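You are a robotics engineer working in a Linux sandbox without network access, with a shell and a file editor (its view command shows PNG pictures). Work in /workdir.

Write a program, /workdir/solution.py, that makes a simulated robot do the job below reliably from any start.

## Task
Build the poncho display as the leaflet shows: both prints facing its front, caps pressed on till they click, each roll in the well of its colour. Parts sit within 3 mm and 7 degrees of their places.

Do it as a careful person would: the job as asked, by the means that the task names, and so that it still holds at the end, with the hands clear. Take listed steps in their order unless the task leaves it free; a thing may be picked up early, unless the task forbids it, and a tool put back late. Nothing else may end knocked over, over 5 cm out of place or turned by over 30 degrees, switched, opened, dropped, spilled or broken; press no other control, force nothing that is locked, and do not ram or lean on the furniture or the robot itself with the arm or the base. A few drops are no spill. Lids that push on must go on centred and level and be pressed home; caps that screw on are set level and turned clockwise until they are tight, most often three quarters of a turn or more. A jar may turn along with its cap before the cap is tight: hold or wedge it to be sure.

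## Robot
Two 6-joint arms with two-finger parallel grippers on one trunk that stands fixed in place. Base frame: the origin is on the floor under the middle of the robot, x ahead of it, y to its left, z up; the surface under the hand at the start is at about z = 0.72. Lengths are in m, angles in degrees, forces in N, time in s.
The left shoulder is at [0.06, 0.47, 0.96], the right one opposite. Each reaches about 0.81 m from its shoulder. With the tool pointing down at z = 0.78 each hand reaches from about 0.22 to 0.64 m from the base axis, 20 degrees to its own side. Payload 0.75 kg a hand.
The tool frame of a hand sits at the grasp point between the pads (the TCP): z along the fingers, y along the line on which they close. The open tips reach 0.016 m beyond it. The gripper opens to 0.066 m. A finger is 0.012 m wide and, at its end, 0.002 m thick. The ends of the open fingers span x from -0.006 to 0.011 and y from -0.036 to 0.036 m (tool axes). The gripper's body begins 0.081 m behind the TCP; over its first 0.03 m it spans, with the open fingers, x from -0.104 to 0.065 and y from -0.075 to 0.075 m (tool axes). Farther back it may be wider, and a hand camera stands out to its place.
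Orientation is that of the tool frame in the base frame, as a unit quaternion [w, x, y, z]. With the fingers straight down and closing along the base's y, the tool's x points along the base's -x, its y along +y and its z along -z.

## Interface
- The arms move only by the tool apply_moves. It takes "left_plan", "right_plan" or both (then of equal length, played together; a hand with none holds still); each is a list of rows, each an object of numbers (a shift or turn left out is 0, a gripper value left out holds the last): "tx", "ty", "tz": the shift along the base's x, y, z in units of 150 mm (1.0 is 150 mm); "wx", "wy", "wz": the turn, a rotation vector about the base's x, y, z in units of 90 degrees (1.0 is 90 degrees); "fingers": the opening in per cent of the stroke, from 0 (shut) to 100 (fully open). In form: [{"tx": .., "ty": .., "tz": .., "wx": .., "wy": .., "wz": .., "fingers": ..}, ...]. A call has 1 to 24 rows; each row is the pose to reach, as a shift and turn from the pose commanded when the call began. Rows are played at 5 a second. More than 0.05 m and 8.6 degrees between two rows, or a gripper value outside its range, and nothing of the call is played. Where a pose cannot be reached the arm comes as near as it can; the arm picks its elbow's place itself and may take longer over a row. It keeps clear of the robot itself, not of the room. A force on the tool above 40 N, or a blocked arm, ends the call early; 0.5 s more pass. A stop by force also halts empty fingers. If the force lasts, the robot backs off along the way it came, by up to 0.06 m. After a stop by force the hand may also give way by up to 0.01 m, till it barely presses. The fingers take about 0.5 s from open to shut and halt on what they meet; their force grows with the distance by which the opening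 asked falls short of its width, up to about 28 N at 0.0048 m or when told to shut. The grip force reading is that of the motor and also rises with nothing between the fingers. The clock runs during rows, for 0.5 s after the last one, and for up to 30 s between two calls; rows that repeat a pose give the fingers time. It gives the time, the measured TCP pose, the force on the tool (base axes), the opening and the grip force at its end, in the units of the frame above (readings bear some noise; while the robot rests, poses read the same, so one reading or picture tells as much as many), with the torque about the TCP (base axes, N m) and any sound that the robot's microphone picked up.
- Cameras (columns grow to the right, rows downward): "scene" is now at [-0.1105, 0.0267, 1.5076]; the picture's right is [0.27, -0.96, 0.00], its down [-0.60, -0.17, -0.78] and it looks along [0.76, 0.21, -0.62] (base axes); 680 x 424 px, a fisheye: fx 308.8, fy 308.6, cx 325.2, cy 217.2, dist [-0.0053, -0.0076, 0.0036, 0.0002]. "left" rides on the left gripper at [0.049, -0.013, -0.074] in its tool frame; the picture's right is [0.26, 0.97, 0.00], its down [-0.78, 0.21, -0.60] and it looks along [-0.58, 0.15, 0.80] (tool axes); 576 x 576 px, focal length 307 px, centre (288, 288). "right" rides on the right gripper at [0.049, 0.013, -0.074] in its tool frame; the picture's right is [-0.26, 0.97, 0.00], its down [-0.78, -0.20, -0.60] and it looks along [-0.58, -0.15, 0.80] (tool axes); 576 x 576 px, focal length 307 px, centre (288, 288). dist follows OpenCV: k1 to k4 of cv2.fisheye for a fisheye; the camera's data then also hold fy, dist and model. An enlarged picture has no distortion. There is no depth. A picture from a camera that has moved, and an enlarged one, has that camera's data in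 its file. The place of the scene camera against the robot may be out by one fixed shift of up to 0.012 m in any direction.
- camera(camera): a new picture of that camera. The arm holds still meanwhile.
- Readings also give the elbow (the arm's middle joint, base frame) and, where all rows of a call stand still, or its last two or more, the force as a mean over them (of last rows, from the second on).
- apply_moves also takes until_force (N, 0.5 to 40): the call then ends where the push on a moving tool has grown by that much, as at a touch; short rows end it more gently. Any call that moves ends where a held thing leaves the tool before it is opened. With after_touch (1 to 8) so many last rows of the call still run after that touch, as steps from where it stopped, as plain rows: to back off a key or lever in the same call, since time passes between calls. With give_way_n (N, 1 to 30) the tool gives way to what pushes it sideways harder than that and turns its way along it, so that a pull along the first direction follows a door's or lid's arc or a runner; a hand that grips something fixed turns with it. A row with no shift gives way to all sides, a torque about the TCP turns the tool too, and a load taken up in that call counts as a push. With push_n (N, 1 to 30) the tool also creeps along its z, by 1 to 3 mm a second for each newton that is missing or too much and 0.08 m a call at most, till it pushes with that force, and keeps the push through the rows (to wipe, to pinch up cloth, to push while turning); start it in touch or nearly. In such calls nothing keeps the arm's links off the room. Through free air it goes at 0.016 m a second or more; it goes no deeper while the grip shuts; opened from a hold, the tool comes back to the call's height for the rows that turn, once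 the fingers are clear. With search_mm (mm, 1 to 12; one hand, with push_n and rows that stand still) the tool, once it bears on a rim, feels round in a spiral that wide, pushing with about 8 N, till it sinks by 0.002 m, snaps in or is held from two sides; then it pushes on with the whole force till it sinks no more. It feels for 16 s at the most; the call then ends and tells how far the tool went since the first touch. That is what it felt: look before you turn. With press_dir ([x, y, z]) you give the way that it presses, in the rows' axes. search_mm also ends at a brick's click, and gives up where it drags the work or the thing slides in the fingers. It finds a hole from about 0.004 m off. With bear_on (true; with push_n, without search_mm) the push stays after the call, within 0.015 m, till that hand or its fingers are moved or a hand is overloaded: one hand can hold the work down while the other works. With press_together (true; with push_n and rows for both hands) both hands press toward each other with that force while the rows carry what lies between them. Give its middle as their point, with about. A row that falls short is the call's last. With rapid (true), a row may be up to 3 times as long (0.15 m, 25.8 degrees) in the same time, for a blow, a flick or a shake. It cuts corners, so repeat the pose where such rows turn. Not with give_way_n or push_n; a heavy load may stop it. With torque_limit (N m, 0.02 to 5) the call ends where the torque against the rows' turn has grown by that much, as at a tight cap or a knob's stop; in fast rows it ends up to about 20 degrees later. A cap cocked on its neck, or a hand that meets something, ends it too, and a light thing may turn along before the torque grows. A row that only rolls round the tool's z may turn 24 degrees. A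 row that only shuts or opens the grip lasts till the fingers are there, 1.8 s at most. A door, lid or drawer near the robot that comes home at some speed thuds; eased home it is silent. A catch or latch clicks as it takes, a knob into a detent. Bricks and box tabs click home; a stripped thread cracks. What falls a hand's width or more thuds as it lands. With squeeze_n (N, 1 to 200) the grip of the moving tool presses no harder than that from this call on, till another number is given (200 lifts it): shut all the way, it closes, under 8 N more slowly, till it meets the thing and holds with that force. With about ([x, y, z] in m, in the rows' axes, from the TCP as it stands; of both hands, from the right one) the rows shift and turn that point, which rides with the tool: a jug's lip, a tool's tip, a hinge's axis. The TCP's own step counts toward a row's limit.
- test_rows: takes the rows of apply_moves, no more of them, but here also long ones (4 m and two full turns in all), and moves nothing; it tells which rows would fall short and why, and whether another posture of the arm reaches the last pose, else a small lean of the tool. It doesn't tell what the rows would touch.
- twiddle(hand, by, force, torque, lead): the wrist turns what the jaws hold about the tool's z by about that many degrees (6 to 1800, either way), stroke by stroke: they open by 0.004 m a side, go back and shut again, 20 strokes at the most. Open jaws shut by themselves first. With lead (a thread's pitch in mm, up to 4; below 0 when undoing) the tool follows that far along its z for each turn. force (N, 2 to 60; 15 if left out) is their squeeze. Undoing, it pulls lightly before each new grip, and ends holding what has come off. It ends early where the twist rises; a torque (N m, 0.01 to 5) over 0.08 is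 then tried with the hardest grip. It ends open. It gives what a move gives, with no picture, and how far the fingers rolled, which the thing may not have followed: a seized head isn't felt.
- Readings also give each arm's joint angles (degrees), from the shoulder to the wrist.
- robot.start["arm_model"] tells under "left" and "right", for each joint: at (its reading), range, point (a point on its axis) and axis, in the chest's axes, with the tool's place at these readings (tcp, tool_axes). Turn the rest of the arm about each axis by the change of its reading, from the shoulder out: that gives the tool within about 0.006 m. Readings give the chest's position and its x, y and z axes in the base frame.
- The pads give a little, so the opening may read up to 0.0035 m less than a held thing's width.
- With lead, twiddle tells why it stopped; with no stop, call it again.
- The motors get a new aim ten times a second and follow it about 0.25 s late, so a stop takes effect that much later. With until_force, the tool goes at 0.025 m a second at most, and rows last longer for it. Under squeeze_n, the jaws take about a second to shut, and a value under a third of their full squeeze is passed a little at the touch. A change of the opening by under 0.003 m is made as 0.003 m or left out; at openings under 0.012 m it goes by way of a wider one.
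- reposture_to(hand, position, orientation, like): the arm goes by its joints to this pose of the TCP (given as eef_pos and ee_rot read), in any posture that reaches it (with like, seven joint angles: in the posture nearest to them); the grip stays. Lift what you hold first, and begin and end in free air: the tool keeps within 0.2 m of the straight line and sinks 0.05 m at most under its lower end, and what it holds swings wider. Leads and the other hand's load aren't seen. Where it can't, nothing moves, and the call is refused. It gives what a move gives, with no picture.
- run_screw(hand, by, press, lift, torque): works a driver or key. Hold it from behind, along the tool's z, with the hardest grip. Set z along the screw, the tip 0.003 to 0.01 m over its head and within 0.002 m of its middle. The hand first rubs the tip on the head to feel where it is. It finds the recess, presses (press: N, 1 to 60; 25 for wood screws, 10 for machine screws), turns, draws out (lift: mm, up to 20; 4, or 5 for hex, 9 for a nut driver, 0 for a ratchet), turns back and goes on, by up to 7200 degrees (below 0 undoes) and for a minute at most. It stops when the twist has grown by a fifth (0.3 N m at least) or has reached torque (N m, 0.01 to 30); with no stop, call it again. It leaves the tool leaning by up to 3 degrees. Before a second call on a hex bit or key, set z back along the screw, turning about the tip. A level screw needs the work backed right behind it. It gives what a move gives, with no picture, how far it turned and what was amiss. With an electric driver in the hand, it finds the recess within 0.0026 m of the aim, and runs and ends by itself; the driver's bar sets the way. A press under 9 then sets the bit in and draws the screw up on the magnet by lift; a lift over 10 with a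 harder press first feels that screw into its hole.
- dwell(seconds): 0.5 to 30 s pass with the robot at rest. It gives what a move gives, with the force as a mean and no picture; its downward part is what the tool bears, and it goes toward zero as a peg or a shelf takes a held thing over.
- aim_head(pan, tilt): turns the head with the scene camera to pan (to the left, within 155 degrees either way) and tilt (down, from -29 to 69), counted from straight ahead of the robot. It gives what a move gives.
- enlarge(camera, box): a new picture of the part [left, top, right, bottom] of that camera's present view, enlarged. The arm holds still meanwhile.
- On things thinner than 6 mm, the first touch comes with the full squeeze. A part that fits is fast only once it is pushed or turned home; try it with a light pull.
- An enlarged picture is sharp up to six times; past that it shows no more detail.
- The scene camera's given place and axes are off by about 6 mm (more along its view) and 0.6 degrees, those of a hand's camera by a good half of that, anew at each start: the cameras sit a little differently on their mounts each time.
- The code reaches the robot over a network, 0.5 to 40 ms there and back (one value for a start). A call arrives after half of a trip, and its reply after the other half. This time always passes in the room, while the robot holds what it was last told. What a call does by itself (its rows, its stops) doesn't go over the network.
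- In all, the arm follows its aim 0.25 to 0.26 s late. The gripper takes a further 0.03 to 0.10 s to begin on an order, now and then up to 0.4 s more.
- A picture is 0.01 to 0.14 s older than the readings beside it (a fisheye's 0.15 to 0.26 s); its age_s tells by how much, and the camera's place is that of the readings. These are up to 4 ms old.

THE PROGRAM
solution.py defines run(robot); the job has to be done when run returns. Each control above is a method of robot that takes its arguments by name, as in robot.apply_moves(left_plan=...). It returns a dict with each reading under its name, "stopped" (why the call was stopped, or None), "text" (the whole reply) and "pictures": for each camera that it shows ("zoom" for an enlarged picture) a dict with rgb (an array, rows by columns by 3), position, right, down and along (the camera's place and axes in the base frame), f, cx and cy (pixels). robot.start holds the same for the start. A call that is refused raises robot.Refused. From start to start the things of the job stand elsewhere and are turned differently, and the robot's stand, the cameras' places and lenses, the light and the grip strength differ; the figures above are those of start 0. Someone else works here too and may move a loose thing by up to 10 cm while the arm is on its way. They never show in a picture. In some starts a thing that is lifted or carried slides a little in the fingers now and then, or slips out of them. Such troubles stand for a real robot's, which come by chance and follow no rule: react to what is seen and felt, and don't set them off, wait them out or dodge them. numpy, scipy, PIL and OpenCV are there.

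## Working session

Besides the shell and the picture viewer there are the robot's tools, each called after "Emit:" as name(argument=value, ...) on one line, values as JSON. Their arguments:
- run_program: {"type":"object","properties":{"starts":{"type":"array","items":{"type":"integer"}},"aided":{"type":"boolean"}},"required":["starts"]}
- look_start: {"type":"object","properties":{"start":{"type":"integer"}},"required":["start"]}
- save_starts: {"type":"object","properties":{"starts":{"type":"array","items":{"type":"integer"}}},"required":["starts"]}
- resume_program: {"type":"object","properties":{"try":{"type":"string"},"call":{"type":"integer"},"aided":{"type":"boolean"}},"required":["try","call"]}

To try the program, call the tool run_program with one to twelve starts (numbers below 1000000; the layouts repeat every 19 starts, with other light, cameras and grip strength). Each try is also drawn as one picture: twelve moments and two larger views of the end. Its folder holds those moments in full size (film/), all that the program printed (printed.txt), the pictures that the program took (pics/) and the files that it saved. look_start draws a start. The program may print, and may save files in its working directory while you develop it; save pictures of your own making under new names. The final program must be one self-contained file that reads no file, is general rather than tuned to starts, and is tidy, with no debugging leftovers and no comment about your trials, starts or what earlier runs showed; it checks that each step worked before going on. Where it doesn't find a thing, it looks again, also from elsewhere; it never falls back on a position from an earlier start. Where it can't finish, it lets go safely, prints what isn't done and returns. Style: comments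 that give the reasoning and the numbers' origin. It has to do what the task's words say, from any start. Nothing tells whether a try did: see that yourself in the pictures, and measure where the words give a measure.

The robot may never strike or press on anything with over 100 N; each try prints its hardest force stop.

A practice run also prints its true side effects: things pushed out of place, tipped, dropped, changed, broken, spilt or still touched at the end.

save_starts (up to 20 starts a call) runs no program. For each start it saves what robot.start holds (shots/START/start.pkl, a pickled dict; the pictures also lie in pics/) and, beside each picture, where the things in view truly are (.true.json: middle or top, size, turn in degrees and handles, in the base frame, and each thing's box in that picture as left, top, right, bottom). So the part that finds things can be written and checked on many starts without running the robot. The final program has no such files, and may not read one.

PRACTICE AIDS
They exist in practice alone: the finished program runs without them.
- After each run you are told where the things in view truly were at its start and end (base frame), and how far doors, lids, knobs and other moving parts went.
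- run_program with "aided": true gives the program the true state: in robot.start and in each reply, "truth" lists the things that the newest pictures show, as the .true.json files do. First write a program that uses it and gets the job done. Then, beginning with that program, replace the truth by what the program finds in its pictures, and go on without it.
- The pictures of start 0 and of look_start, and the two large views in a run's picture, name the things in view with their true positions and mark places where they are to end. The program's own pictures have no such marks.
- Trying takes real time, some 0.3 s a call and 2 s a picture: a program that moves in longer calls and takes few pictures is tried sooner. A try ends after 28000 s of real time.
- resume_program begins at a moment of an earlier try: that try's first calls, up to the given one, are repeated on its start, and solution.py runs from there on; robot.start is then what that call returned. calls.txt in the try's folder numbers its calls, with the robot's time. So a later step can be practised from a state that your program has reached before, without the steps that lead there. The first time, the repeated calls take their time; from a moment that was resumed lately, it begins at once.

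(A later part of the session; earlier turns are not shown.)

```bash
cd /workdir && sed -n 1,262p src/g_plan.py && sed -n 345,462p src/g_plan.py
```

```text
# -------------------------------------------------------------------------------- planning

BACK = 0.05     # from this far back along the fingers a part is looked at and approached
FAR = 0.03      # gaps beyond this do not matter
AWKWARD = 25    # a carry that costs so much leaves the hand under 2 mm of room, or nearly at full stretch
# All that the gripper's body passes through as it approaches; the fingers taper, and need no more room.
SWEPT = [Solid.around(np.vstack([solid.corners, solid.corners - (0, 0, BACK)])) for solid in HOUSING]


def depths(planes, points):
    """For each of a stack of convex bodies, how far outside it the nearest of some points lies."""
    heights = planes.transpose(1, 0, 2).astype(np.float32) @ np.c_[points, np.ones(len(points))].T.astype(np.float32)
    return heights.max(0).min(1)


def gaps(frames, pieces, obstacles):
    """The least gap between solids that ride on each of some frames and (solid, bonus) obstacles.

    Two convex bodies are nearest at an edge of the one or at a corner of the other. Near edges
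    the gap comes out a little too small."""
    result, back = np.full(len(frames), FAR), inverse(frames)
    boxes = np.array([(solid.corners.min(0) - FAR, solid.corners.max(0) + FAR) for solid, _ in obstacles])
    for piece in pieces if len(boxes) else []:
        corners = carry(frames, piece.corners)
        meets = ((corners.min(1) < boxes[:, 1:]) & (corners.max(1) > boxes[:, :1])).all(-1)
        for (solid, bonus), near in itertools.compress(zip(obstacles, meets), meets.any(1)):
            near = np.flatnonzero(near & (result > -0.004))
            for some in np.array_split(near, len(near) // 300 + 1):
                gap = np.minimum(depths(solid.planes @ frames[some], piece.wire),
                                 depths(piece.planes @ back[some], solid.corners))
                result[some] = np.minimum(result[some], gap + bonus)
    return result


def arm_gaps(hand, joints, opening, obstacles, load=(), housing=HOUSING):
    frames = links(hand, joints)
    return np.min([gaps(frames[3], [FORE_SOLID], obstacles), gaps(frames[5], [*housing, *load], obstacles)]
                  + [gaps(frames[5] @ side @ shift(y=opening / 2), [FINGER], obstacles)
                     for side in (np.eye(4), MIRROR)], 0)


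def beyond(value, limit, scale):
    return np.maximum((value - limit) / scale, 0) ** 2


def strain(joints, span):
    """How ill a posture serves: stretched, near a joint's stop, or with a straight wrist."""
    slack = np.minimum(joints - LOWEST, HIGHEST - joints)
    bend, slack = joints[..., 4], np.minimum(np.delete(slack, 4, -1).min(-1), HIGHEST[4] - joints[..., 4])
    cost = (beyond(span, 0.54, 0.03) + beyond(-bend, -35 * DEG, 12 * DEG)
            + beyond(-slack, -22 * DEG, 12 * DEG) + beyond(-slack, -7 * DEG, 1 * DEG))
    return np.where((span < 0.594) & (bend > 14 * DEG) & (slack > 3 * DEG), cost, np.inf)


def tightness(gap):
    """The hand is true to about 3 mm, so a smaller gap is only taken where there is no other way."""
    return np.where(gap > 0, beyond(-gap, -0.014, 0.005) + beyond(-gap, -0.004, 0.0007), np.inf)


def post_grips():
    # Low grips give the foot less lever against the fingers, and more room to slide. On a post
    # that lies flat the fingertips stay clear of the board only if they stop 11 mm short.
    return [(shift(z=height) @ attitude(heading, lean, rolled) @ shift(z=-short),
             8 * (height - 0.05) + beyond(height, 0.13, 0.01) + 0.2 * rolled + 200 * short)
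            for height in (0.05, 0.07, 0.09, 0.11, 0.13, 0.145) for heading in (0, 90, 180, 270)
            for lean, short in ((25, 0), (37, 0), (49, 0), (60, 0), (72, 0), (49, 0.0145), (60, 0.0125), (74, 0.011))
            for rolled in (False, True)]


def roll_grips():
    # A low grip keeps a roll that slides down by 3 cm; the highest is partly on the rounded top.
    # Short ones reach behind the sign, or take a lying roll.
    return [(shift(z=height) @ attitude(0, lean, rolled) @ shift(z=-short), cost + 0.2 * rolled + 200 * short)
            for height, cost in ((0.055, 0), (0.064, 0.4), (0.075, 2), (0.087, 4)) for rolled in (False, True)
            for lean, short in [(each, 0) for each in (0, 12, 22, 31, 40, 49, 58, 67, 76)]
            + [(22, 0.006), (35, 0.006), (52, 0.005), (70, 0.004)]]


def cap_grips():
    # The last 16 mm of the pads lie on the cap's short wall, the fingertips 2.5 mm over its foot.
    return [(shift(z=0.0025 + 0.008 * np.cos(lean * DEG) + 0.0085 * np.sin(lean * DEG))
             @ attitude(0, lean, rolled) @ shift(-0.0025, 0, 0.008 - TIP), (lean / 25) ** 2 + 0.2 * rolled)
            for lean in (0, 10, 20, 30, 40, 50) for rolled in (False, True)]


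def plate_grips(height, places):
    # Off its middle a plate's weight twists it in the fingers.
    return [(shift(x, 0, height) @ attitude(heading, lean), (x / 0.06) ** 2 + (lean / 70) ** 2)
            for x in places for heading in (0, 180) for lean in np.arange(-66, 67, 11)]


def crossways(shape, heights, leans, headings=(0,)):
    # Across a lying part, anywhere along it, with the fingertips 3 mm over the floor. Where something is
    # close by, the jaws stand off or the hand banks away from it. They hold less well than the usual grips.
    grips = []
    for height, heading, lean in itertools.product(heights, headings, leans):
        bank = abs(wrapped(heading, 90)) * DEG
        depth = shape.width / 2 - 0.003 - 0.0085 * abs(np.cos(lean * DEG)) - 0.019 * np.sin(bank)
        reach = min(depth / np.sin(lean * DEG) / np.cos(bank), 0.011)
        grips += [(shift(z=height) @ attitude(heading, lean, rolled) @ shift(-0.0025, aside, reach - TIP),
                   6 + 400 * abs(aside) + 40 * abs(height - np.mean(heights)) + 25 * bank)
                  for rolled in (False, True) for aside in (0, *both(0.006))]
    return grips


def usable(shape, grips):
    """The grips (tool poses in the part's frame) that keep the gripper's body off the part."""
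    tools, costs = (np.array(column) for column in zip(*grips))
    clear = gaps(tools, HOUSING, [(solid, 0) for solid in shape.solids]) > 0.008
    return tools[clear], costs[clear]


GRIPS = {shape: usable(shape, grips) for shape, grips in (
    (POST, post_grips()), (ROLL, roll_grips()), (CAP, cap_grips()),
    (SIGN, plate_grips(0.120, np.linspace(-0.09, 0.09, 9))), (STRIP, plate_grips(0.033, np.linspace(-0.08, 0.08, 7))))}
FALLEN_GRIPS = {shape: usable(shape, grips) for shape, grips in (
    (POST, post_grips() + crossways(POST, np.linspace(0.02, 0.14, 7), (62, 90, 118),
                                    [side + bank for side in range(0, 360, 90) for bank in (0, *both(27))])),
    (ROLL, roll_grips() + crossways(ROLL, np.linspace(0.012, 0.08, 5), (55, 90, 125))),
    (CAP, cap_grips() + crossways(CAP, [0.007], (60, 75, 90, 120))))}
# Here both shoulders are 0.6 m away, which leaves a hand free to lean any way it has to.
HANDY = np.array([0.43, 0.0])


def remoteness(place):
    """The cost of a place of the plinth, on the scale of strain()."""
    return np.sum(((place[:2, 3] - HANDY) / (0.05, 0.07)) ** 2)


def open_way(hand, ends, room):
    """A joint path between two postures, by way of raised and drawn-in ones; room(joints) gives gaps."""
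    nodes = [*ends, PARKED]
    for tool in tool_at(hand, ends):
        inward = unit((shoulder(hand) - tool[:3, 3]) * (1, 1, 0))
        moves = [rise * np.array([0, 0, 1]) + pull * inward for rise in (0.04, 0.1, 0.17, 0.25) for pull in (0, 0.07, 0.16)]
        joints, span = joints_for(hand, shift(*np.transpose(moves)) @ tool)
        nodes += list(joints[np.isfinite(strain(joints, span))])
    for end in ends:
        nodes += [np.r_[end[0], np.radians([lift, 105]), wrist]
                  for lift in (-30, -10) for wrist in (end[3:], ends.mean(0)[3:], (0, 95 * DEG, end[5]))]
    nodes = np.array(nodes)
    rooms = room(nodes)
    # The arm strays up to a centimetre from its path; its ends may lie closer than that.
    for margin in (0.022, 0.014, 0.008):
        points, checked = nodes[(rooms >= margin) | (np.arange(len(nodes)) < 2)], set()
        lengths = np.abs((points[:, None] - points) * (2, 2, 1.5, 1, 1, 0.8)).max(-1) + 0.15
        while True:
            distances, previous = dijkstra(lengths, indices=1, return_predecessors=True)
            if np.isinf(distances[0]):
                break
            chain = [0]
            while chain[-1] != 1:
                chain.append(previous[chain[-1]])
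            unchecked = [pair for pair in itertools.pairwise(chain) if pair not in checked]
            if not unchecked:
                return points[chain[1:]]
            a, b = unchecked[0]
            samples = resampled(hand, points[[a, b]], lambda total: np.linspace(0, total, int(3 * total) + 3))
            tools = tool_at(hand, samples)[:, :3, 3]
            need = np.min([np.full(len(samples), margin)] + [
                gap - 0.002 + 0.15 * np.linalg.norm(tools - tool[:3, 3], axis=1)
                for gap, tool in zip(rooms[:2], tool_at(hand, ends))], 0)
            if (room(samples) >= need).all():
                checked.add((a, b))
            else:
                lengths[a, b] = lengths[b, a] = 0
    raise Trouble(f'the {hand} arm has no free way')


def climb(hand, start, room):
    """A joint path up out of a tight place, a centimetre at a time, each step to where there is the most room."""
    moves = shift(*lattice((0, -0.006, 0.006), (0, -0.006, 0.006), [0.01]).T)[:, None]
    turns = twist(np.c_[np.zeros((7, 3)), np.vstack([np.zeros(3), np.eye(3), -np.eye(3)]) * 2 * DEG])
    path, rooms = [start], list(room(start[None]))
    while rooms[-1] < 0.022 and len(path) < 25:
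        steps, span = joints_for(hand, (moves @ tool_at(hand, path[-1]) @ turns).reshape(-1, 4, 4))
        gap = room(steps)
        merit = gap - 0.001 * strain(steps, span) - 0.01 * np.abs(steps - path[-1]).max(1)
        if np.isinf(merit.max()) or gap[merit.argmax()] < min(rooms[0] - 0.002, 0.004):
            break
        path.append(steps[merit.argmax()])
        rooms.append(gap[merit.argmax()])


@dataclass
class Berth:
    """Where a part is taken from or left: poses of which any will do, each with a cost."""
    seats: np.ndarray
    clear: float                    # the height of the part's origin at which it is free
    costs: np.ndarray = 0.0
    kind: str = 'home'              # or 'rest', where it waits for a grip, or 'shift', to slide the grip

    def __post_init__(self):
        self.costs = self.costs + np.zeros(len(self.seats))

    def lifted(self):
        return shift(z=np.maximum(self.clear - self.seats[:, 2, 3], 0)) @ self.seats


@dataclass
class Leg:
    """One carry: which arm takes a part by which grip, and where to."""
    cost: float
    arm: Arm = None
    grip: np.ndarray = None
    berth: Berth = None
    last_arm: Arm = None            # the one that brings it to its goal in the end
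    next_grip: np.ndarray = None


class Planner:
    def __init__(self, scene):
        self.scene = scene
        self.tried = []             # arm, part and grip of each attempt to take something

    def things(self, but=None):
        """All that stands up from the table, as (solid, bonus) pairs; a bonus is added to the gap."""
        scene, board = self.scene, self.scene.deck()
        middle = shift(*board[:3, 3]) @ turn_z(wrapped(yaw_of(board) - 90, 180))
        # The leaflet leans backward on the table behind the board.
        leaflet = Solid.around([(x, y, z) for x, z in ((0.215, 0), (0.26, 0.27), (0.5, 0.27), (0.5, 0))
                                for y in both(0.3)]).at(middle)
        return [(solid, 0.003 * (part is scene.plinth)) for part in scene.parts if part.known and part is not but
                for solid in part.solids()] + [(solid, 0) for solid in TRUNK + scene.fixtures() + [leaflet]]

    def obstacles(self, arm=None, but=None):
        """Also the floors, and what is in one arm's way of the other."""
        floors = [block(both(1), both(1), (0.5, TABLE_TOP)), BOARD.solids[0].at(self.scene.deck())]
        # Heights are known so well that a floor may be passed closely: its gap counts 9 mm more,
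        # but never more than fourfold, which keeps a real gap.
        result = [(floor, 0.009) for floor in floors] + [(Solid(f.corners, 4 * f.planes), 0) for f in floors]
        others = [solid for other in self.scene.arms if arm and other is not arm for solid in other.solids()]
        return result + self.things(but) + [(solid, 0) for solid in others]

    def costs(self, arm, part, berth, grips):
        """For each seat and grip, the cost of standing there, backing off and lifting the part."""
        seated = berth.seats[:, None] @ grips
        stages = np.stack([seated, seated @ shift(z=-BACK), berth.lifted()[:, None] @ grips])
        joints, span = joints_for(arm.hand, stages)
        cost = strain(joints, span).max(0)
        cost[(np.abs(joints[1:] - joints[0]) > 50 * DEG).any((0, -1))] = np.inf
        obstacles, gap = self.obstacles(but=part), np.full(cost.shape, FAR)
        opening = part.shape.opening - part.shape.cramped * (berth.kind == 'home')
        for stage, housing in ((joints[0], SWEPT), (joints[2], HOUSING)):
            open_ = np.isfinite(cost) & (gap > 0)
            if open_.any():
                gap[open_] = np.minimum(gap[open_], arm_gaps(arm.hand, stage[open_], opening, obstacles, (), housing))
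        return cost + tightness(gap) + berth.costs[:, None]

    def spots(self, part, turns, count=5):
        """Free places on the board for a part that has one of these turns, the handiest for both arms first."""
        board, seats = self.scene.deck(), on_floor(part.shape, turns)
        places = carry(board, lattice(np.arange(-0.39, 0.391, 0.015), np.arange(-0.15, 0.151, 0.015), [0]))
        places = shift(*places[np.argsort(np.hypot(places[:, 0] - 0.06, np.abs(places[:, 1]) + 0.47))].T)
        things, solids, taken, found = self.things(but=part), part.shape.solids, [], []
        for place in places[gaps(places @ seats[0], solids, things) > 0.018]:
            if len(found) < count and all(apart(place, other)[0] > 0.05 for other in taken):
                free = (place @ seats)[gaps(place @ seats, solids, things) > 0.017]
                taken.append(place)
        end = between(now, goal, min(1, 0.05 / apart(now, goal)[0]))
        hooks = best([(right, 2), (left, 3), (right, 3), (left, 2)], end, False)
        if not hooks:
            raise Trouble('no hand reaches the plinth')
        return end, hooks

    def takes(self, part, holder):
        """For each arm that can take a part: the grips, their costs, and each as spun round a round part."""
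        if holder:
            grip = inverse(part.local)[None]
            return [(holder, grip, np.zeros(1), grip)]
        fallen = tilt_of(part.world()) > 45 and part.shape in FALLEN_GRIPS
        (grips, liking), origin, takes = (FALLEN_GRIPS if fallen else GRIPS)[part.shape], self.origin(part), []
        for arm in self.scene.arms:
            # A part that is still to be taken was not served well by a grip of that height and lean.
            alike = [np.abs(grips[:, 2] - grip[2]).max(1) < 1e-6 for *who, grip in self.tried if who == [arm, part]]
            table = self.costs(arm, part, origin, grips) + liking + 3 * sum(alike)
            good = np.isfinite(table.min(0))
            if good.any():
                takes.append((arm, grips[good], table.min(0)[good], (part.shape.spins[table.argmin(0)] @ grips)[good]))
        return takes

    def direct(self, part, takes, goal):
        """The best way to bring a part to its goal with one grip."""
        best = Leg(np.inf)
        for arm, firsts, cost, spun in takes:
            cost = cost + self.costs(arm, part, goal, firsts).min(0)
            if cost.min() < best.cost:
                best = Leg(cost.min(), arm, spun[cost.argmin()], goal, arm)
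        return best

    def leg(self, part, goal, holder=None):
        """The first carry of the best way to bring a part to its goal."""
        takes = self.takes(part, holder)
        best = self.direct(part, takes, goal)
        if part.shape in PLATES:
            return self.by_way_of(self.shifts(part), part, takes, goal, best)
        rests = self.rests(part)
        best = self.by_way_of(rests, part, takes, goal, best)
        # A part that has fallen in an awkward place is first laid in a better one.
        for aim in [goal, *rests[:1]]:
            if best.cost > AWKWARD and takes and tilt_of(part.world()) > 45:
                best = self.by_way_of(self.beds(part), part, takes, aim, best)
        return best

    def by_way_of(self, berths, part, takes, goal, best):
        """The best first carry, where a part may also get a second grip in one of some berths."""
        # A second grip takes time and is a risk of its own: it has to save this much strain.
        extra, leaves = 4.0, []
        grips, liking = (FALLEN_GRIPS if berths and tilt_of(berths[0].seats[0]) > 45 else GRIPS)[part.shape]
        for arm in self.scene.arms:
            cost = self.costs(arm, part, goal, grips).min(0) + liking
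            if extra + cost.min() < best.cost:
                leaves.append((arm, grips[np.isfinite(cost)], cost[np.isfinite(cost)]))
        for berth in berths if leaves and takes else []:
            onward = [(other, seconds, self.costs(other, part, berth, seconds) + cost) for other, seconds, cost in leaves]
            for arm, firsts, cost, spun in takes:
                there = self.costs(arm, part, berth, firsts) + cost
                for other, seconds, table in onward:
                    if berth.kind == 'shift':
                        total = there[:, :, None] + table[:, None] + self.slide_costs(arm, other, berth, firsts, seconds)
                        seat, first, second = np.unravel_index(total.argmin(), total.shape)
                        total = total[seat, first, second]
                    else:
                        # A round part that stands can be left from one side and taken from any other.
                        any_side = part.shape.outline and tilt_of(berth.seats[0]) < 45
                        total = there.min(1) + (table.min() if any_side else table.min(1))
                        seat = total.argmin()
                        total, first, second = total[seat], there[seat].argmin(), table[seat].argmin()
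                    if total + extra < best.cost:
                        stop = Berth(berth.seats[seat] @ part.shape.spins, berth.clear, kind=berth.kind)
                        best = Leg(total + extra, arm, spun[first], stop, other, seconds[second])
        return best

    @staticmethod
    def slide_costs(arm, other, berth, firsts, seconds):
        """A grip slides along a plate only if it stays the same hand's and the wrist need not flip."""
        before, after = (joints_for(arm.hand, berth.seats[:, None] @ grips)[0] for grips in (firsts, seconds))
        same_side = (arm is other) & (firsts[:, None, 1, 1] * seconds[:, 1, 1] > 0)
        travel = np.abs(before[:, :, None] - after[:, None]).max(-1)
        return np.where(same_side & (travel < 120 * DEG), travel, np.inf)

    def neighbour(self, part):
        """The loose roll nearest to a part, if any: being tall, it is the likeliest to be in a hand's way."""
        rolls = [roll for roll in self.scene.rolls if roll.known and roll.parent is None and roll is not part]
        return min(rolls, key=lambda roll: np.linalg.norm(part.corners() - roll.world()[:3, 3], axis=1).min(),
                   default=None)

    def cost_without(self, roll, part, goal, stands=None):
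        """Of bringing a part to its goal, were a roll gone or standing elsewhere."""
        with self.scene.belief.supposing():
            if roll:
                roll.known, roll.local = stands is not None, stands
            return self.leg(part, goal).cost

    def clearing(self, part, goal):
        """A roll and a place to stand it aside, such that a part is no longer awkward to bring; or None."""
        roll = self.neighbour(part)
        if roll and self.cost_without(roll, part, goal) < AWKWARD:
            takes = self.takes(roll, None)
            totals = [(cost + self.cost_without(roll, part, goal, berth.seats[0]), berth)
                      for berth in self.spots(roll, ALL_ROUND, count=20)
                      if (cost := self.direct(roll, takes, berth).cost) < AWKWARD / 2]
            total, berth = min(totals, key=lambda entry: entry[0], default=(np.inf, None))
            if total < AWKWARD + 5:
                return roll, berth
        return None

    def route(self, arm, goal, opening, part=None):
        """The way to a goal posture, as joint paths with their speeds."""
        load = [solid.at(part.local) for solid in part.shape.solids] if part else []
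        room = partial(arm_gaps, arm.hand, opening=opening, obstacles=self.obstacles(arm, part), load=load)
        ends = np.array([arm.joints.true(), goal])
        with suppress(Trouble):
            return [(open_way(arm.hand, ends, room), 1.0)]
        up, down = (climb(arm.hand, end, room) for end in ends)
        ways = (up[1:], 0.3), (open_way(arm.hand, np.array([up[-1], down[-1]]), room), 1.0), (down[-2::-1], 0.3)
        return [(path, speed) for path, speed in ways if len(path)]
```

```bash
cd /workdir && sed -n 1,62p src/h_handling.py && sed -n 176,392p src/h_handling.py
```

```text
# -------------------------------------------------------------------------------- handling

# In the tool's frame: the jaws centre and align a part, but not along their pads, where it may
# also creep later on, or slide so far that only a search finds it again.
GRIPPED = spread((2.5, 0.8, 2.5), (1.2, 3, 1.2))
CREPT = 0.1 * GRIPPED
SLID = spread((3, 0.3, 3), (0.4, 3, 0.4))
# In the base's axes: since it was last seen a part may have been nudged over the board, or have
# wobbled in its hole. A floor fixes the height of a part that has just been let go, and a hole
# all but that, as the part may have stopped short of its seat.
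NUDGED = spread((2, 2, 0), (0, 0, 1.5))
WOBBLED = spread(0.2, 0.5)
SET_DOWN = spread((1.5, 1.5, 0.4), (0.7, 0.7, 2.5))
IN_HOLE = spread((0.7, 0.7, 3), 1.2)
NEARBY = lattice(both(0.02), both(0.02), both(0.012))


def holds(arm, part):
    """Whether shut jaws still hold a part; a round one is narrower once it has slid toward the tips."""
    return arm.width > min(0.5 * part.shape.width, part.shape.width - 0.004)


def seen_from(local, doubt):
    """A covariance given in the tool's frame, in that of a held part."""
    into = adjoint(inverse(local))
    return into @ doubt @ into.T


class Handler:
    """Finds the parts, learns the arms' errors, and takes, carries and leaves parts."""

    def __init__(self, robot):
        self.scene = Scene(robot)
        self.planner = Planner(self.scene)

    def held_by(self, arm):
        return next((part for part in self.scene.parts if part.parent is arm.tool), None)

    def holder(self, part):
        return next((arm for arm in self.scene.arms if part.parent is arm.tool), None)

    def travel(self, arm, joints, opening=None, alone=True):
        """Takes an arm through free air, as a rule with the other one out of the way."""
        for other in self.scene.arms:
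            if other is not arm and alone:
                self.park(other)
        if opening is not None:
            # The jaws change as the arm sets off, so it first has to leave a place that is too tight for that.
            here, obstacles = arm.joints.true()[None], self.planner.obstacles(arm)
            new, old = (arm_gaps(arm.hand, here, width, obstacles)[0] for width in (opening, arm.width))
            if new < min(old, 0.012) - 0.002:
                self.park(arm)
        for path, speed in self.planner.route(arm, joints, arm.width if opening is None else opening, self.held_by(arm)):
            arm.follow(path, speed, opening)

    def park(self, arm):
        if np.abs(arm.joints.true() - PARKED).max() > 8 * DEG:
            self.travel(arm, PARKED, alone=False)

    # Keeping track of the parts
            self.check(plinth)

    # Holding a part

    def take(self, arm, part, grip):
        """Looks at a part from close by, grips it and lifts it; False if it lies otherwise than planned."""
        shape, planned = part.shape, part.world() @ grip
        self.travel(arm, arm.joints_for(planned @ shift(z=-BACK)), shape.opening)
        views = self.views_of(arm, part.corners())
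        self.check(part, views, NUDGED + WOBBLED)
        self.scene.pick_twin(views, part)
        target, resting = part.world() @ grip, part.world()
        distance, angle = apart(planned, target)
        if distance > 0.008 or angle > 6 * DEG:
            return False
        arm.glide([target @ shift(z=-0.6 * BACK), target])
        self.shut_on(arm, part, resting)
        self.lift(part)
        # Gripped askew, a part jams in its stand, and that holds the soft arm down.
        if (part.world() - resting)[2, 3] < 0.012:
            part.lose()
            arm.run([arm.joints_for(target)] * 3)
            arm.grip(shape.opening)
            raise Trouble(f'the {part.name} does not come free')
        return True

    def shut_on(self, arm, part, frame):
        """Grips a part, which from then on rides on the tool, centred between the jaws."""
        arm.grip(0)
        # The pads give by up to 3.5 mm.
        if not -0.0035 < arm.width - part.shape.width < 0.003:
            part.lose()
            raise Trouble(f'the jaws shut to {arm.width / MM:.0f} mm on the {part.name}')
        local = inverse(arm.tool.world()) @ frame
        if part.shape is POST:
            # The pads turn it square with them.
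            local = local @ turn_z(wrapped(yaw_of(inverse(local) @ turn_z(90)), 90))
        middle = inverse(local)[:3, 3] * ((1, 0, 1) if part.shape in PLATES else (0, 0, 1))
        local = shift(y=-carry(local, middle[None])[0, 1]) @ local
        part.put(arm.tool.world() @ local, seen_from(local, GRIPPED), arm.tool)

    def move_part(self, part, frames, speed=0.3, free=True):
        self.holder(part).glide(frames @ inverse(part.local), speed, free=free)

    def lift(self, part, least=0.03):
        frame = part.world()
        rise = self.planner.origin(part, least).clear - frame[2, 3]
        self.move_part(part, [shift(z=rise) @ frame], 0.25, free=False)

    def measure(self, part, targets=(), places=(), swing=10):
        """Measures a held part anew, and in the same views what it goes into; gives how far it has slid.

        It may have turned between the pads by up to swing degrees, and half as much again."""
        arm, local = self.holder(part), part.local
        if not holds(arm, part):
            part.lose()
            raise Trouble(f'the {part.name} has left the fingers')
        views = self.views_of(arm, np.vstack([part.corners(), *places]))
        slid = self.scene.slides(views, part, range(-swing, swing + 1, 10))
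        guesses = [(AS_IT_IS, seen_from(local, CREPT))] + [(inverse(local) @ each, seen_from(each, SLID)) for each in slid]
        if self.scene.confirm(views, part, guesses, hasty=False) < 0:
            raise Trouble(f'the {part.name} is not in the fingers as it was')
        self.locate(targets, views)
        return np.abs(carry(part.local - local, part.shape.solids[0].corners)).max()

    def present(self, part):
        """Holds a part that may have slid where the head sees the most of it, and measures it there."""
        scene, arm = self.scene, self.holder(part)
        self.lift(part, least=0.02)
        places = shift(*lattice((0.32, 0.42), np.array([0.05, 0.2]) * SIDE[arm.hand], (0.95, 1.03, 1.1)).T)
        tools = places[:, None] @ ALL_ROUND @ pose(arm.tool.world()[:3, :3], np.zeros(3))
        joints, span = joints_for(arm.hand, tools.reshape(-1, 4, 4))
        load = [solid.at(part.local) for solid in part.shape.solids]
        room = arm_gaps(arm.hand, joints, arm.width, self.planner.obstacles(but=part), load)
        joints, wide, shown = joints[(strain(joints, span) < 3) & (room > 0.025)], scene.view(TABLE), []
        with scene.belief.supposing():
            for arm.joints.reading in joints - arm.joints.offset:
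                shown.append(scene.in_sight(wide, part))
        if shown:
            # The lower it is held, the less harm a fall would do.
            costs = 0.1 * np.abs(joints - arm.joints.true()).max(1) + tool_at(arm.hand, joints)[:, 2, 3]
            self.travel(arm, joints[np.argmax(np.divide(shown, max(shown) + 1) - costs)])
        try:
            self.measure(part, swing=20)
        except Trouble:
            if not self.holder(part):
                raise
            self.measure(part, swing=180)

    def carry_to(self, part, berth):
        """Carries a part to above the seat of a berth that suits its grip best; gives that seat or None."""
        arm, grip = self.holder(part), inverse(part.local)
        costs = self.planner.costs(arm, part, berth, grip[None])[:, 0]
        if np.isinf(costs.min(initial=np.inf)):
            return None
        self.travel(arm, arm.joints_for(berth.lifted()[costs.argmin()] @ grip))
        return berth.seats[costs.argmin()]

    def lower(self, part, seat):
        """Stands a held part down on the board, or in a well as that is seen now; gives its seat."""
        plinth = self.scene.plinth
        in_well, local = self.scene.over(plinth, 0)(seat[None, :3, 3])[0], inverse(plinth.world()) @ seat
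        self.measure(part, [plinth] if in_well else [], [seat[:3, 3]])
        seat = plinth.world() @ local if in_well else seat
        heights = max((part.world() - seat)[2, 3], 0.01), 0.008, -0.002
        self.move_part(part, [shift(z=height) @ seat for height in heights], 0.2, free=False)
        # One that has caught on the rim would topple when let go.
        if in_well and (self.measure(part) > 0.012 or (part.world() - seat)[2, 3] > 0.008):
            raise Trouble(f'the {part.name} does not go into the well')
        return seat

    def let_go(self, part, seat, parent=None):
        """Opens the jaws, draws the hand back along the fingers and looks whether the part stays."""
        arm = self.holder(part)
        part.put(seat, in_axes_of(seat, IN_HOLE if parent else SET_DOWN), parent)
        arm.grip(part.shape.opening - part.shape.cramped * bool(parent))
        arm.glide([arm.tool.world() @ shift(z=-BACK)], free=False)
        views = self.views_of(arm, part.corners())
        self.locate([parent] if parent else [], views)
        self.check(part, views, WOBBLED + 0.1 * NUDGED)
        self.scene.pick_twin(views, part, hasty=True)

    def put_down(self, part):
        """Frees a hand. The part is stood upright, or else laid down, from as low as the hand can get."""
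        rests, beds = self.planner.rests(part), [] if part.shape in PLATES else self.planner.beds(part)
        try:
            self.measure(part, swing=20)
            unseen = False
        except Trouble:
            if not self.holder(part):
                raise
            # Where it lies in the fingers cannot be made out, and only a lying part cannot topple.
            unseen = True
        for height, berth in itertools.product((0, 0.008, 0.02), unseen and beds or rests + beds):
            seats = (shift(z=height) @ berth.seats[:, None] @ part.shape.spins).reshape(-1, 4, 4)
            seat = self.carry_to(part, Berth(seats, berth.clear + height, kind='rest'))
            if seat is not None:
                if unseen:
                    self.move_part(part, [seat], 0.1, free=False)
                return self.let_go(part, shift(z=-height) @ (seat if unseen else self.lower(part, seat)))
        raise Trouble(f'there is no room to put down the {part.name}')

    def free_hands(self, but=()):
        for part in map(self.held_by, self.scene.arms):
            if part and part not in but:
                self.put_down(part)

    def make_room(self, part, goal):
        """Stands a roll aside that keeps the hands from a part; tells whether there was one."""
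        if clearing := self.planner.clearing(part, goal):
            roll, berth = clearing
            self.let_go(roll, self.lower(roll, self.bring(roll, berth)))
        return bool(clearing)

    def slide_grip(self, part, grip):
        """Moves the jaws along a plate that stands on its edge; ajar, they keep it from falling."""
        arm, frame = self.holder(part), part.world()
        arm.grip(part.shape.width + 0.005)
        arm.glide([frame @ grip], 0.35, free=False)
        self.shut_on(arm, part, frame)
        self.lift(part)

    def bring(self, part, goal):
        """Brings a part to above a goal by as many grips as that takes, and gives the seat to use."""
        self.free_hands(but=[part])
        self.require(part)
        if self.holder(part):
            self.present(part)
        for legs in range(8):
            leg = self.planner.leg(part, goal, self.holder(part))
            if leg.cost > AWKWARD + 5 and not self.holder(part) and self.make_room(part, goal):
                continue
            if np.isinf(leg.cost) and not legs and not self.holder(part):
                # From afar, and half hidden, it may only seem to lie out of reach.
                part.lose()
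                self.require(part)
                continue
            if np.isinf(leg.cost):
                raise Trouble(f'no hand can bring the {part.name} to its place')
            if not self.holder(part):
                self.planner.tried.append((leg.arm, part, leg.grip))
                if not self.take(leg.arm, part, leg.grip):
                    continue
                if self.measure(part) > 0.012:
                    # A roll's label tells from any side how far it has slid.
                    if part.shape is not ROLL:
                        self.present(part)
                    continue
            seat = self.carry_to(part, leg.berth)
            if seat is None:
                continue
            if leg.berth is goal:
                return seat
            seat = self.lower(part, seat)
            if leg.berth.kind == 'shift':
                self.slide_grip(part, leg.next_grip)
                self.measure(part)
            else:
                self.let_go(part, seat)
        raise Trouble(f'no grip on the {part.name} serves')

    def back_out(self):
        """After a trouble: lifts what is still held, and draws empty hands out of tight places."""
        for arm in self.scene.arms:
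            if part := self.held_by(arm):
                with suppress(Trouble, self.scene.robot.Refused):
                    arm.grip(0)
                if not holds(arm, part):
                    part.lose()
            with suppress(Trouble, self.scene.robot.Refused):
                if self.held_by(arm):
                    self.lift(part, least=0)
                elif np.abs(arm.joints.true() - PARKED).max() > 8 * DEG:
                    arm.grip(arm.width + 0.012)
                    arm.glide([arm.tool.world() @ shift(z=-0.7 * BACK)], 0.3, free=False)

    # Moving the plinth
```

```bash
cd /workdir && cat src/e_arm.py
```

```text
# ---------------------------------------------------------------------------- moving an arm

# What the joint offsets do not explain of a tool's pose; it changes with the posture.
WANDER = spread(0.5, 0.1)
# Of each joint's drive in N m/rad, from how far it gives under a known load.
STIFFNESS = np.array([43, 200, 170, 10, 42, 10])
# A joint comes to rest short of its command: it sags under the arm's weight, and its friction
# grows with that load. The figures are a fit to the lag of the joints at rest, in degrees.
WEIGHTS = (0.83, 1.53, 0.49)        # for each metre of lever of the elbow, the wrist and the tool
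SAG = np.array([0, 1, 0.72, 4.5, 2.3, 14])
FRICTION = np.array([0.14, 0.15, 0.08, 0.14, 0.19, 0.13])
LOAD_FRICTION = np.array([0, 0.57, 0.57, 0, 0, 0])
# Drawn in and high up, where an arm hides nothing of the board from the head.
PARKED = np.radians([15, -30, 112, 0, 90, 0])
# Some 3 N a hand move the plinth; much more would only mean that it has met something.
DRAG, HAUL = 3, 9


def camera_pose(picture):
    u, _, v = np.linalg.svd(np.column_stack([picture['right'], picture['down'], picture['along']]))
    return pose(u @ v, picture['position'])


def lead(hand, joints, sense, push):
    """How far a command has to lead joints that turn in some sense, to exert a wrench as well."""
    frames, rates = links(hand, joints), jacobian(hand, joints)
    masses = frames[2], frames[4], frames[5] @ shift(-0.021)
    load = sum(wrench(frame[:3, 3], (0, 0, -weight)) @ rates * (np.arange(6) < bearers)
               for frame, weight, bearers in zip(masses, WEIGHTS, (2, 3, 6)))
    return np.radians(sense * (FRICTION + LOAD_FRICTION * np.abs(load)) - SAG * load) + push @ rates / STIFFNESS


def duration(hand, path):
    """Rows that each leg of a joint path takes at full speed, well within a row's limits."""
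    tools = tool_at(hand, path)
    distance, angle = apart(tools[:-1], tools[1:])
    return np.max([distance / 0.04, angle / (7 * DEG), np.abs(np.diff(path, axis=0)).max(1) / (9 * DEG)], 0)


def resampled(hand, path, steps):
    """A joint path cut up anew; steps(total) gives the cuts, counted in rows at full speed."""
    fine = np.vstack([np.linspace(a, b, 12, endpoint=False) for a, b in itertools.pairwise(path)] + [path[-1]])
    clock = np.r_[0, np.cumsum(duration(hand, fine) + 1e-9)]
    cuts = steps(clock[-1])
    return np.column_stack([np.interp(cuts, clock, joint) for joint in fine.T])


def eased(total, speed):
    """Cuts that start gently and end slowly, so that the joints stop where their leads say."""
    cuts, step = [0.0], 0.15
    while cuts[-1] < total:
        step = min(speed, 2 * step, 0.45 * (total - cuts[-1]) + 0.02)
        cuts.append(min(total, cuts[-1] + step))
    return np.array(cuts[1:])


class Arm:
    def __init__(self, robot, belief, hand, team):
        self.robot, self.hand, self.team = robot, hand, team
        self.joints = Joints(belief, hand)
        self.tool = Frame(belief, np.eye(4), WANDER, self.joints)
        self.command, self.sense, self.width, self.heard = None, np.zeros(6), STROKE, ''
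        self.note(robot.start)
        # The task puts a hand camera's error at a good half of 6 mm and 0.6 degrees.
        self.lens = robot.start['pictures'][hand]
        self.eye = Frame(belief, inverse(self.joints.world()) @ camera_pose(self.lens), spread(3, 0.35), self.tool)

    def note(self, reply):
        """Takes the readings; the tool's pose has finer digits than the joints and sharpens them."""
        joints = np.radians(np.delete(reply[self.hand + '_joint angles'], 2))
        w, x, y, z = reply[self.hand + '_ee_rot']
        read = pose(Rotation.from_quat([x, y, z, w]).as_matrix(), reply[self.hand + '_eef_pos'])
        tool = tool_at(self.hand, joints)
        scale = 1 / np.r_[[0.08 * MM] * 3, [0.04 * DEG] * 3]
        rates = scale[:, None] * (adjoint(inverse(tool)) @ jacobian(self.hand, joints))
        joints += np.linalg.solve(rates.T @ rates + np.eye(6) / (0.03 * DEG) ** 2,
                                  rates.T @ (scale * untwist(inverse(tool) @ read)))
        kept = np.exp(-np.abs(joints - self.joints.reading).max() / (25 * DEG))
        self.tool.local = twist(kept * untwist(self.tool.local))
        self.tool.belief.loosen(self.tool, (1 - kept ** 2) * WANDER, kept)
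        self.joints.reading, self.width = joints, reply[self.hand + '_grip_width']
        self.heard += ' '.join(row for row in reply['text'].splitlines() if row.startswith('heard'))

    def solids(self, wider=0.0):
        frames = links(self.hand, self.joints.true())
        return ([solid.at(self.tool.world()) for solid in fingers(self.width + wider) + HOUSING]
                + [UPPER_SOLID.at(frames[1]), FORE_SOLID.at(frames[3])])

    def joints_for(self, tools):
        return joints_for(self.hand, tools @ inverse(self.tool.local))[0]

    def reset(self, joints):
        """Goes to a posture by the robot's own means, which makes the commanded pose known."""
        command = tool_at(self.hand, joints + lead(self.hand, joints, 0, np.zeros(6)))
        x, y, z, w = Rotation.from_matrix(command[:3, :3]).as_quat()
        self.command = tool_at(self.hand, self.joints.reading)
        self.note(self.robot.reposture_to(
            hand=self.hand, position=command[:3, 3].tolist(), orientation=[w, x, y, z],
            like=np.insert(np.degrees(joints), 2, 0).tolist()))
        self.command, self.sense = command, np.zeros(6)

    def halt(self, reply, reason):
        """A stop drops the commands of both arms, and rows count from those: so both get new ones."""
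        for arm in self.team:
            arm.note(reply)
            with suppress(self.robot.Refused):
                arm.reset(arm.joints.reading)
        raise Trouble(reason)

    def play(self, commands, opening=None):
        """Sends commanded tool poses as rows, with more between them where they lie far apart."""
        poses = [self.command]
        for command in commands:
            distance, angle = apart(poses[-1], command)
            count = int(max(distance / 0.049, angle / (8.4 * DEG))) + 1
            poses += list(between(poses[-1], command, np.arange(1, count + 1) / count))
        for chunk in np.array_split(np.array(poses[1:]), (len(poses) + 22) // 24):
            shifts = (chunk[:, :3, 3] - self.command[:3, 3]) / 0.15
            turns = untwist(chunk @ inverse(self.command))[:, 3:] / (90 * DEG)
            rows = [dict(zip(('tx', 'ty', 'tz', 'wx', 'wy', 'wz'), row)) for row in np.c_[shifts, turns].tolist()]
            if opening is not None:
                rows[0]['fingers'] = float(np.clip(100 * opening / STROKE, 0, 100))
            reply = self.robot.apply_moves(**{self.hand + '_plan': rows})
            if reply['stopped']:
                self.halt(reply, reply['stopped'])
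            self.note(reply)
            self.command = chunk[-1]
        return reply

    def grip(self, opening):
        self.play([self.command] * 2, opening)

    def run(self, rows, opening=None, forces=None):
        """Goes through true joint positions, one a row, the tool exerting a force in each."""
        commands, anchor = [], self.joints.true()
        for row, force in zip(rows, np.zeros((len(rows), 3)) if forces is None else forces):
            moved = np.abs(row - anchor) > 0.04 * DEG
            self.sense, anchor = np.where(moved, np.sign(row - anchor), self.sense), np.where(moved, row, anchor)
            push = wrench(tool_at(self.hand, row)[:3, 3], force)
            commands.append(row - self.joints.offset + lead(self.hand, row, self.sense, push))
        return self.play(tool_at(self.hand, np.array(commands + commands[-1:])), opening)

    def follow(self, path, speed=1.0, opening=None, free=True):
        """Runs smoothly along a joint path. In free air it ends within a few millimetres."""
        rows = resampled(self.hand, np.vstack([self.joints.true(), path]), lambda total: eased(total, speed))
        reply = self.run(rows, opening)
        distance, angle = apart(tool_at(self.hand, rows[-1]), self.joints.world())
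        if free and (distance > 0.011 or angle > 3 * DEG):
            self.halt(reply, f'the {self.hand} hand stopped {distance / MM:.0f} mm short')

    def path_through(self, tools):
        """The joints for tool poses that lie close together and near the present one."""
        path = self.joints_for(np.array([self.tool.world(), *tools]))
        if (np.abs(np.diff(path, axis=0)) > 35 * DEG).any() or (path < LOWEST).any() or (path > HIGHEST).any():
            raise Trouble(f'the {self.hand} wrist cannot follow a straight move')
        return path[1:]

    def glide(self, tools, speed=0.5, opening=None, free=True):
        """Moves the tool along straight lines through some poses."""
        poses = [self.tool.world()]
        for tool in tools:
            distance, angle = apart(poses[-1], tool)
            count = int(max(distance / 0.015, angle / (5 * DEG))) + 1
            poses += list(between(poses[-1], tool, np.arange(1, count + 1) / count))
        self.follow(self.path_through(poses[1:]), speed, opening, free)

    def haul(self, tool, force):
        """Steps toward a pose with a level force; gives the lag, and the force for the next step."""
        goal = self.joints_for(tool)
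        self.run([goal], forces=[force])
        lag = (tool - self.tool.world())[:2, 3]
        rates = (adjoint(shift(*-tool[:3, 3])) @ jacobian(self.hand, goal))[:2]
        force = force + np.r_[0.6 * np.linalg.solve(rates / STIFFNESS @ rates.T, lag), 0]
        return np.linalg.norm(lag), force * HAUL / max(np.linalg.norm(force), HAUL)
```

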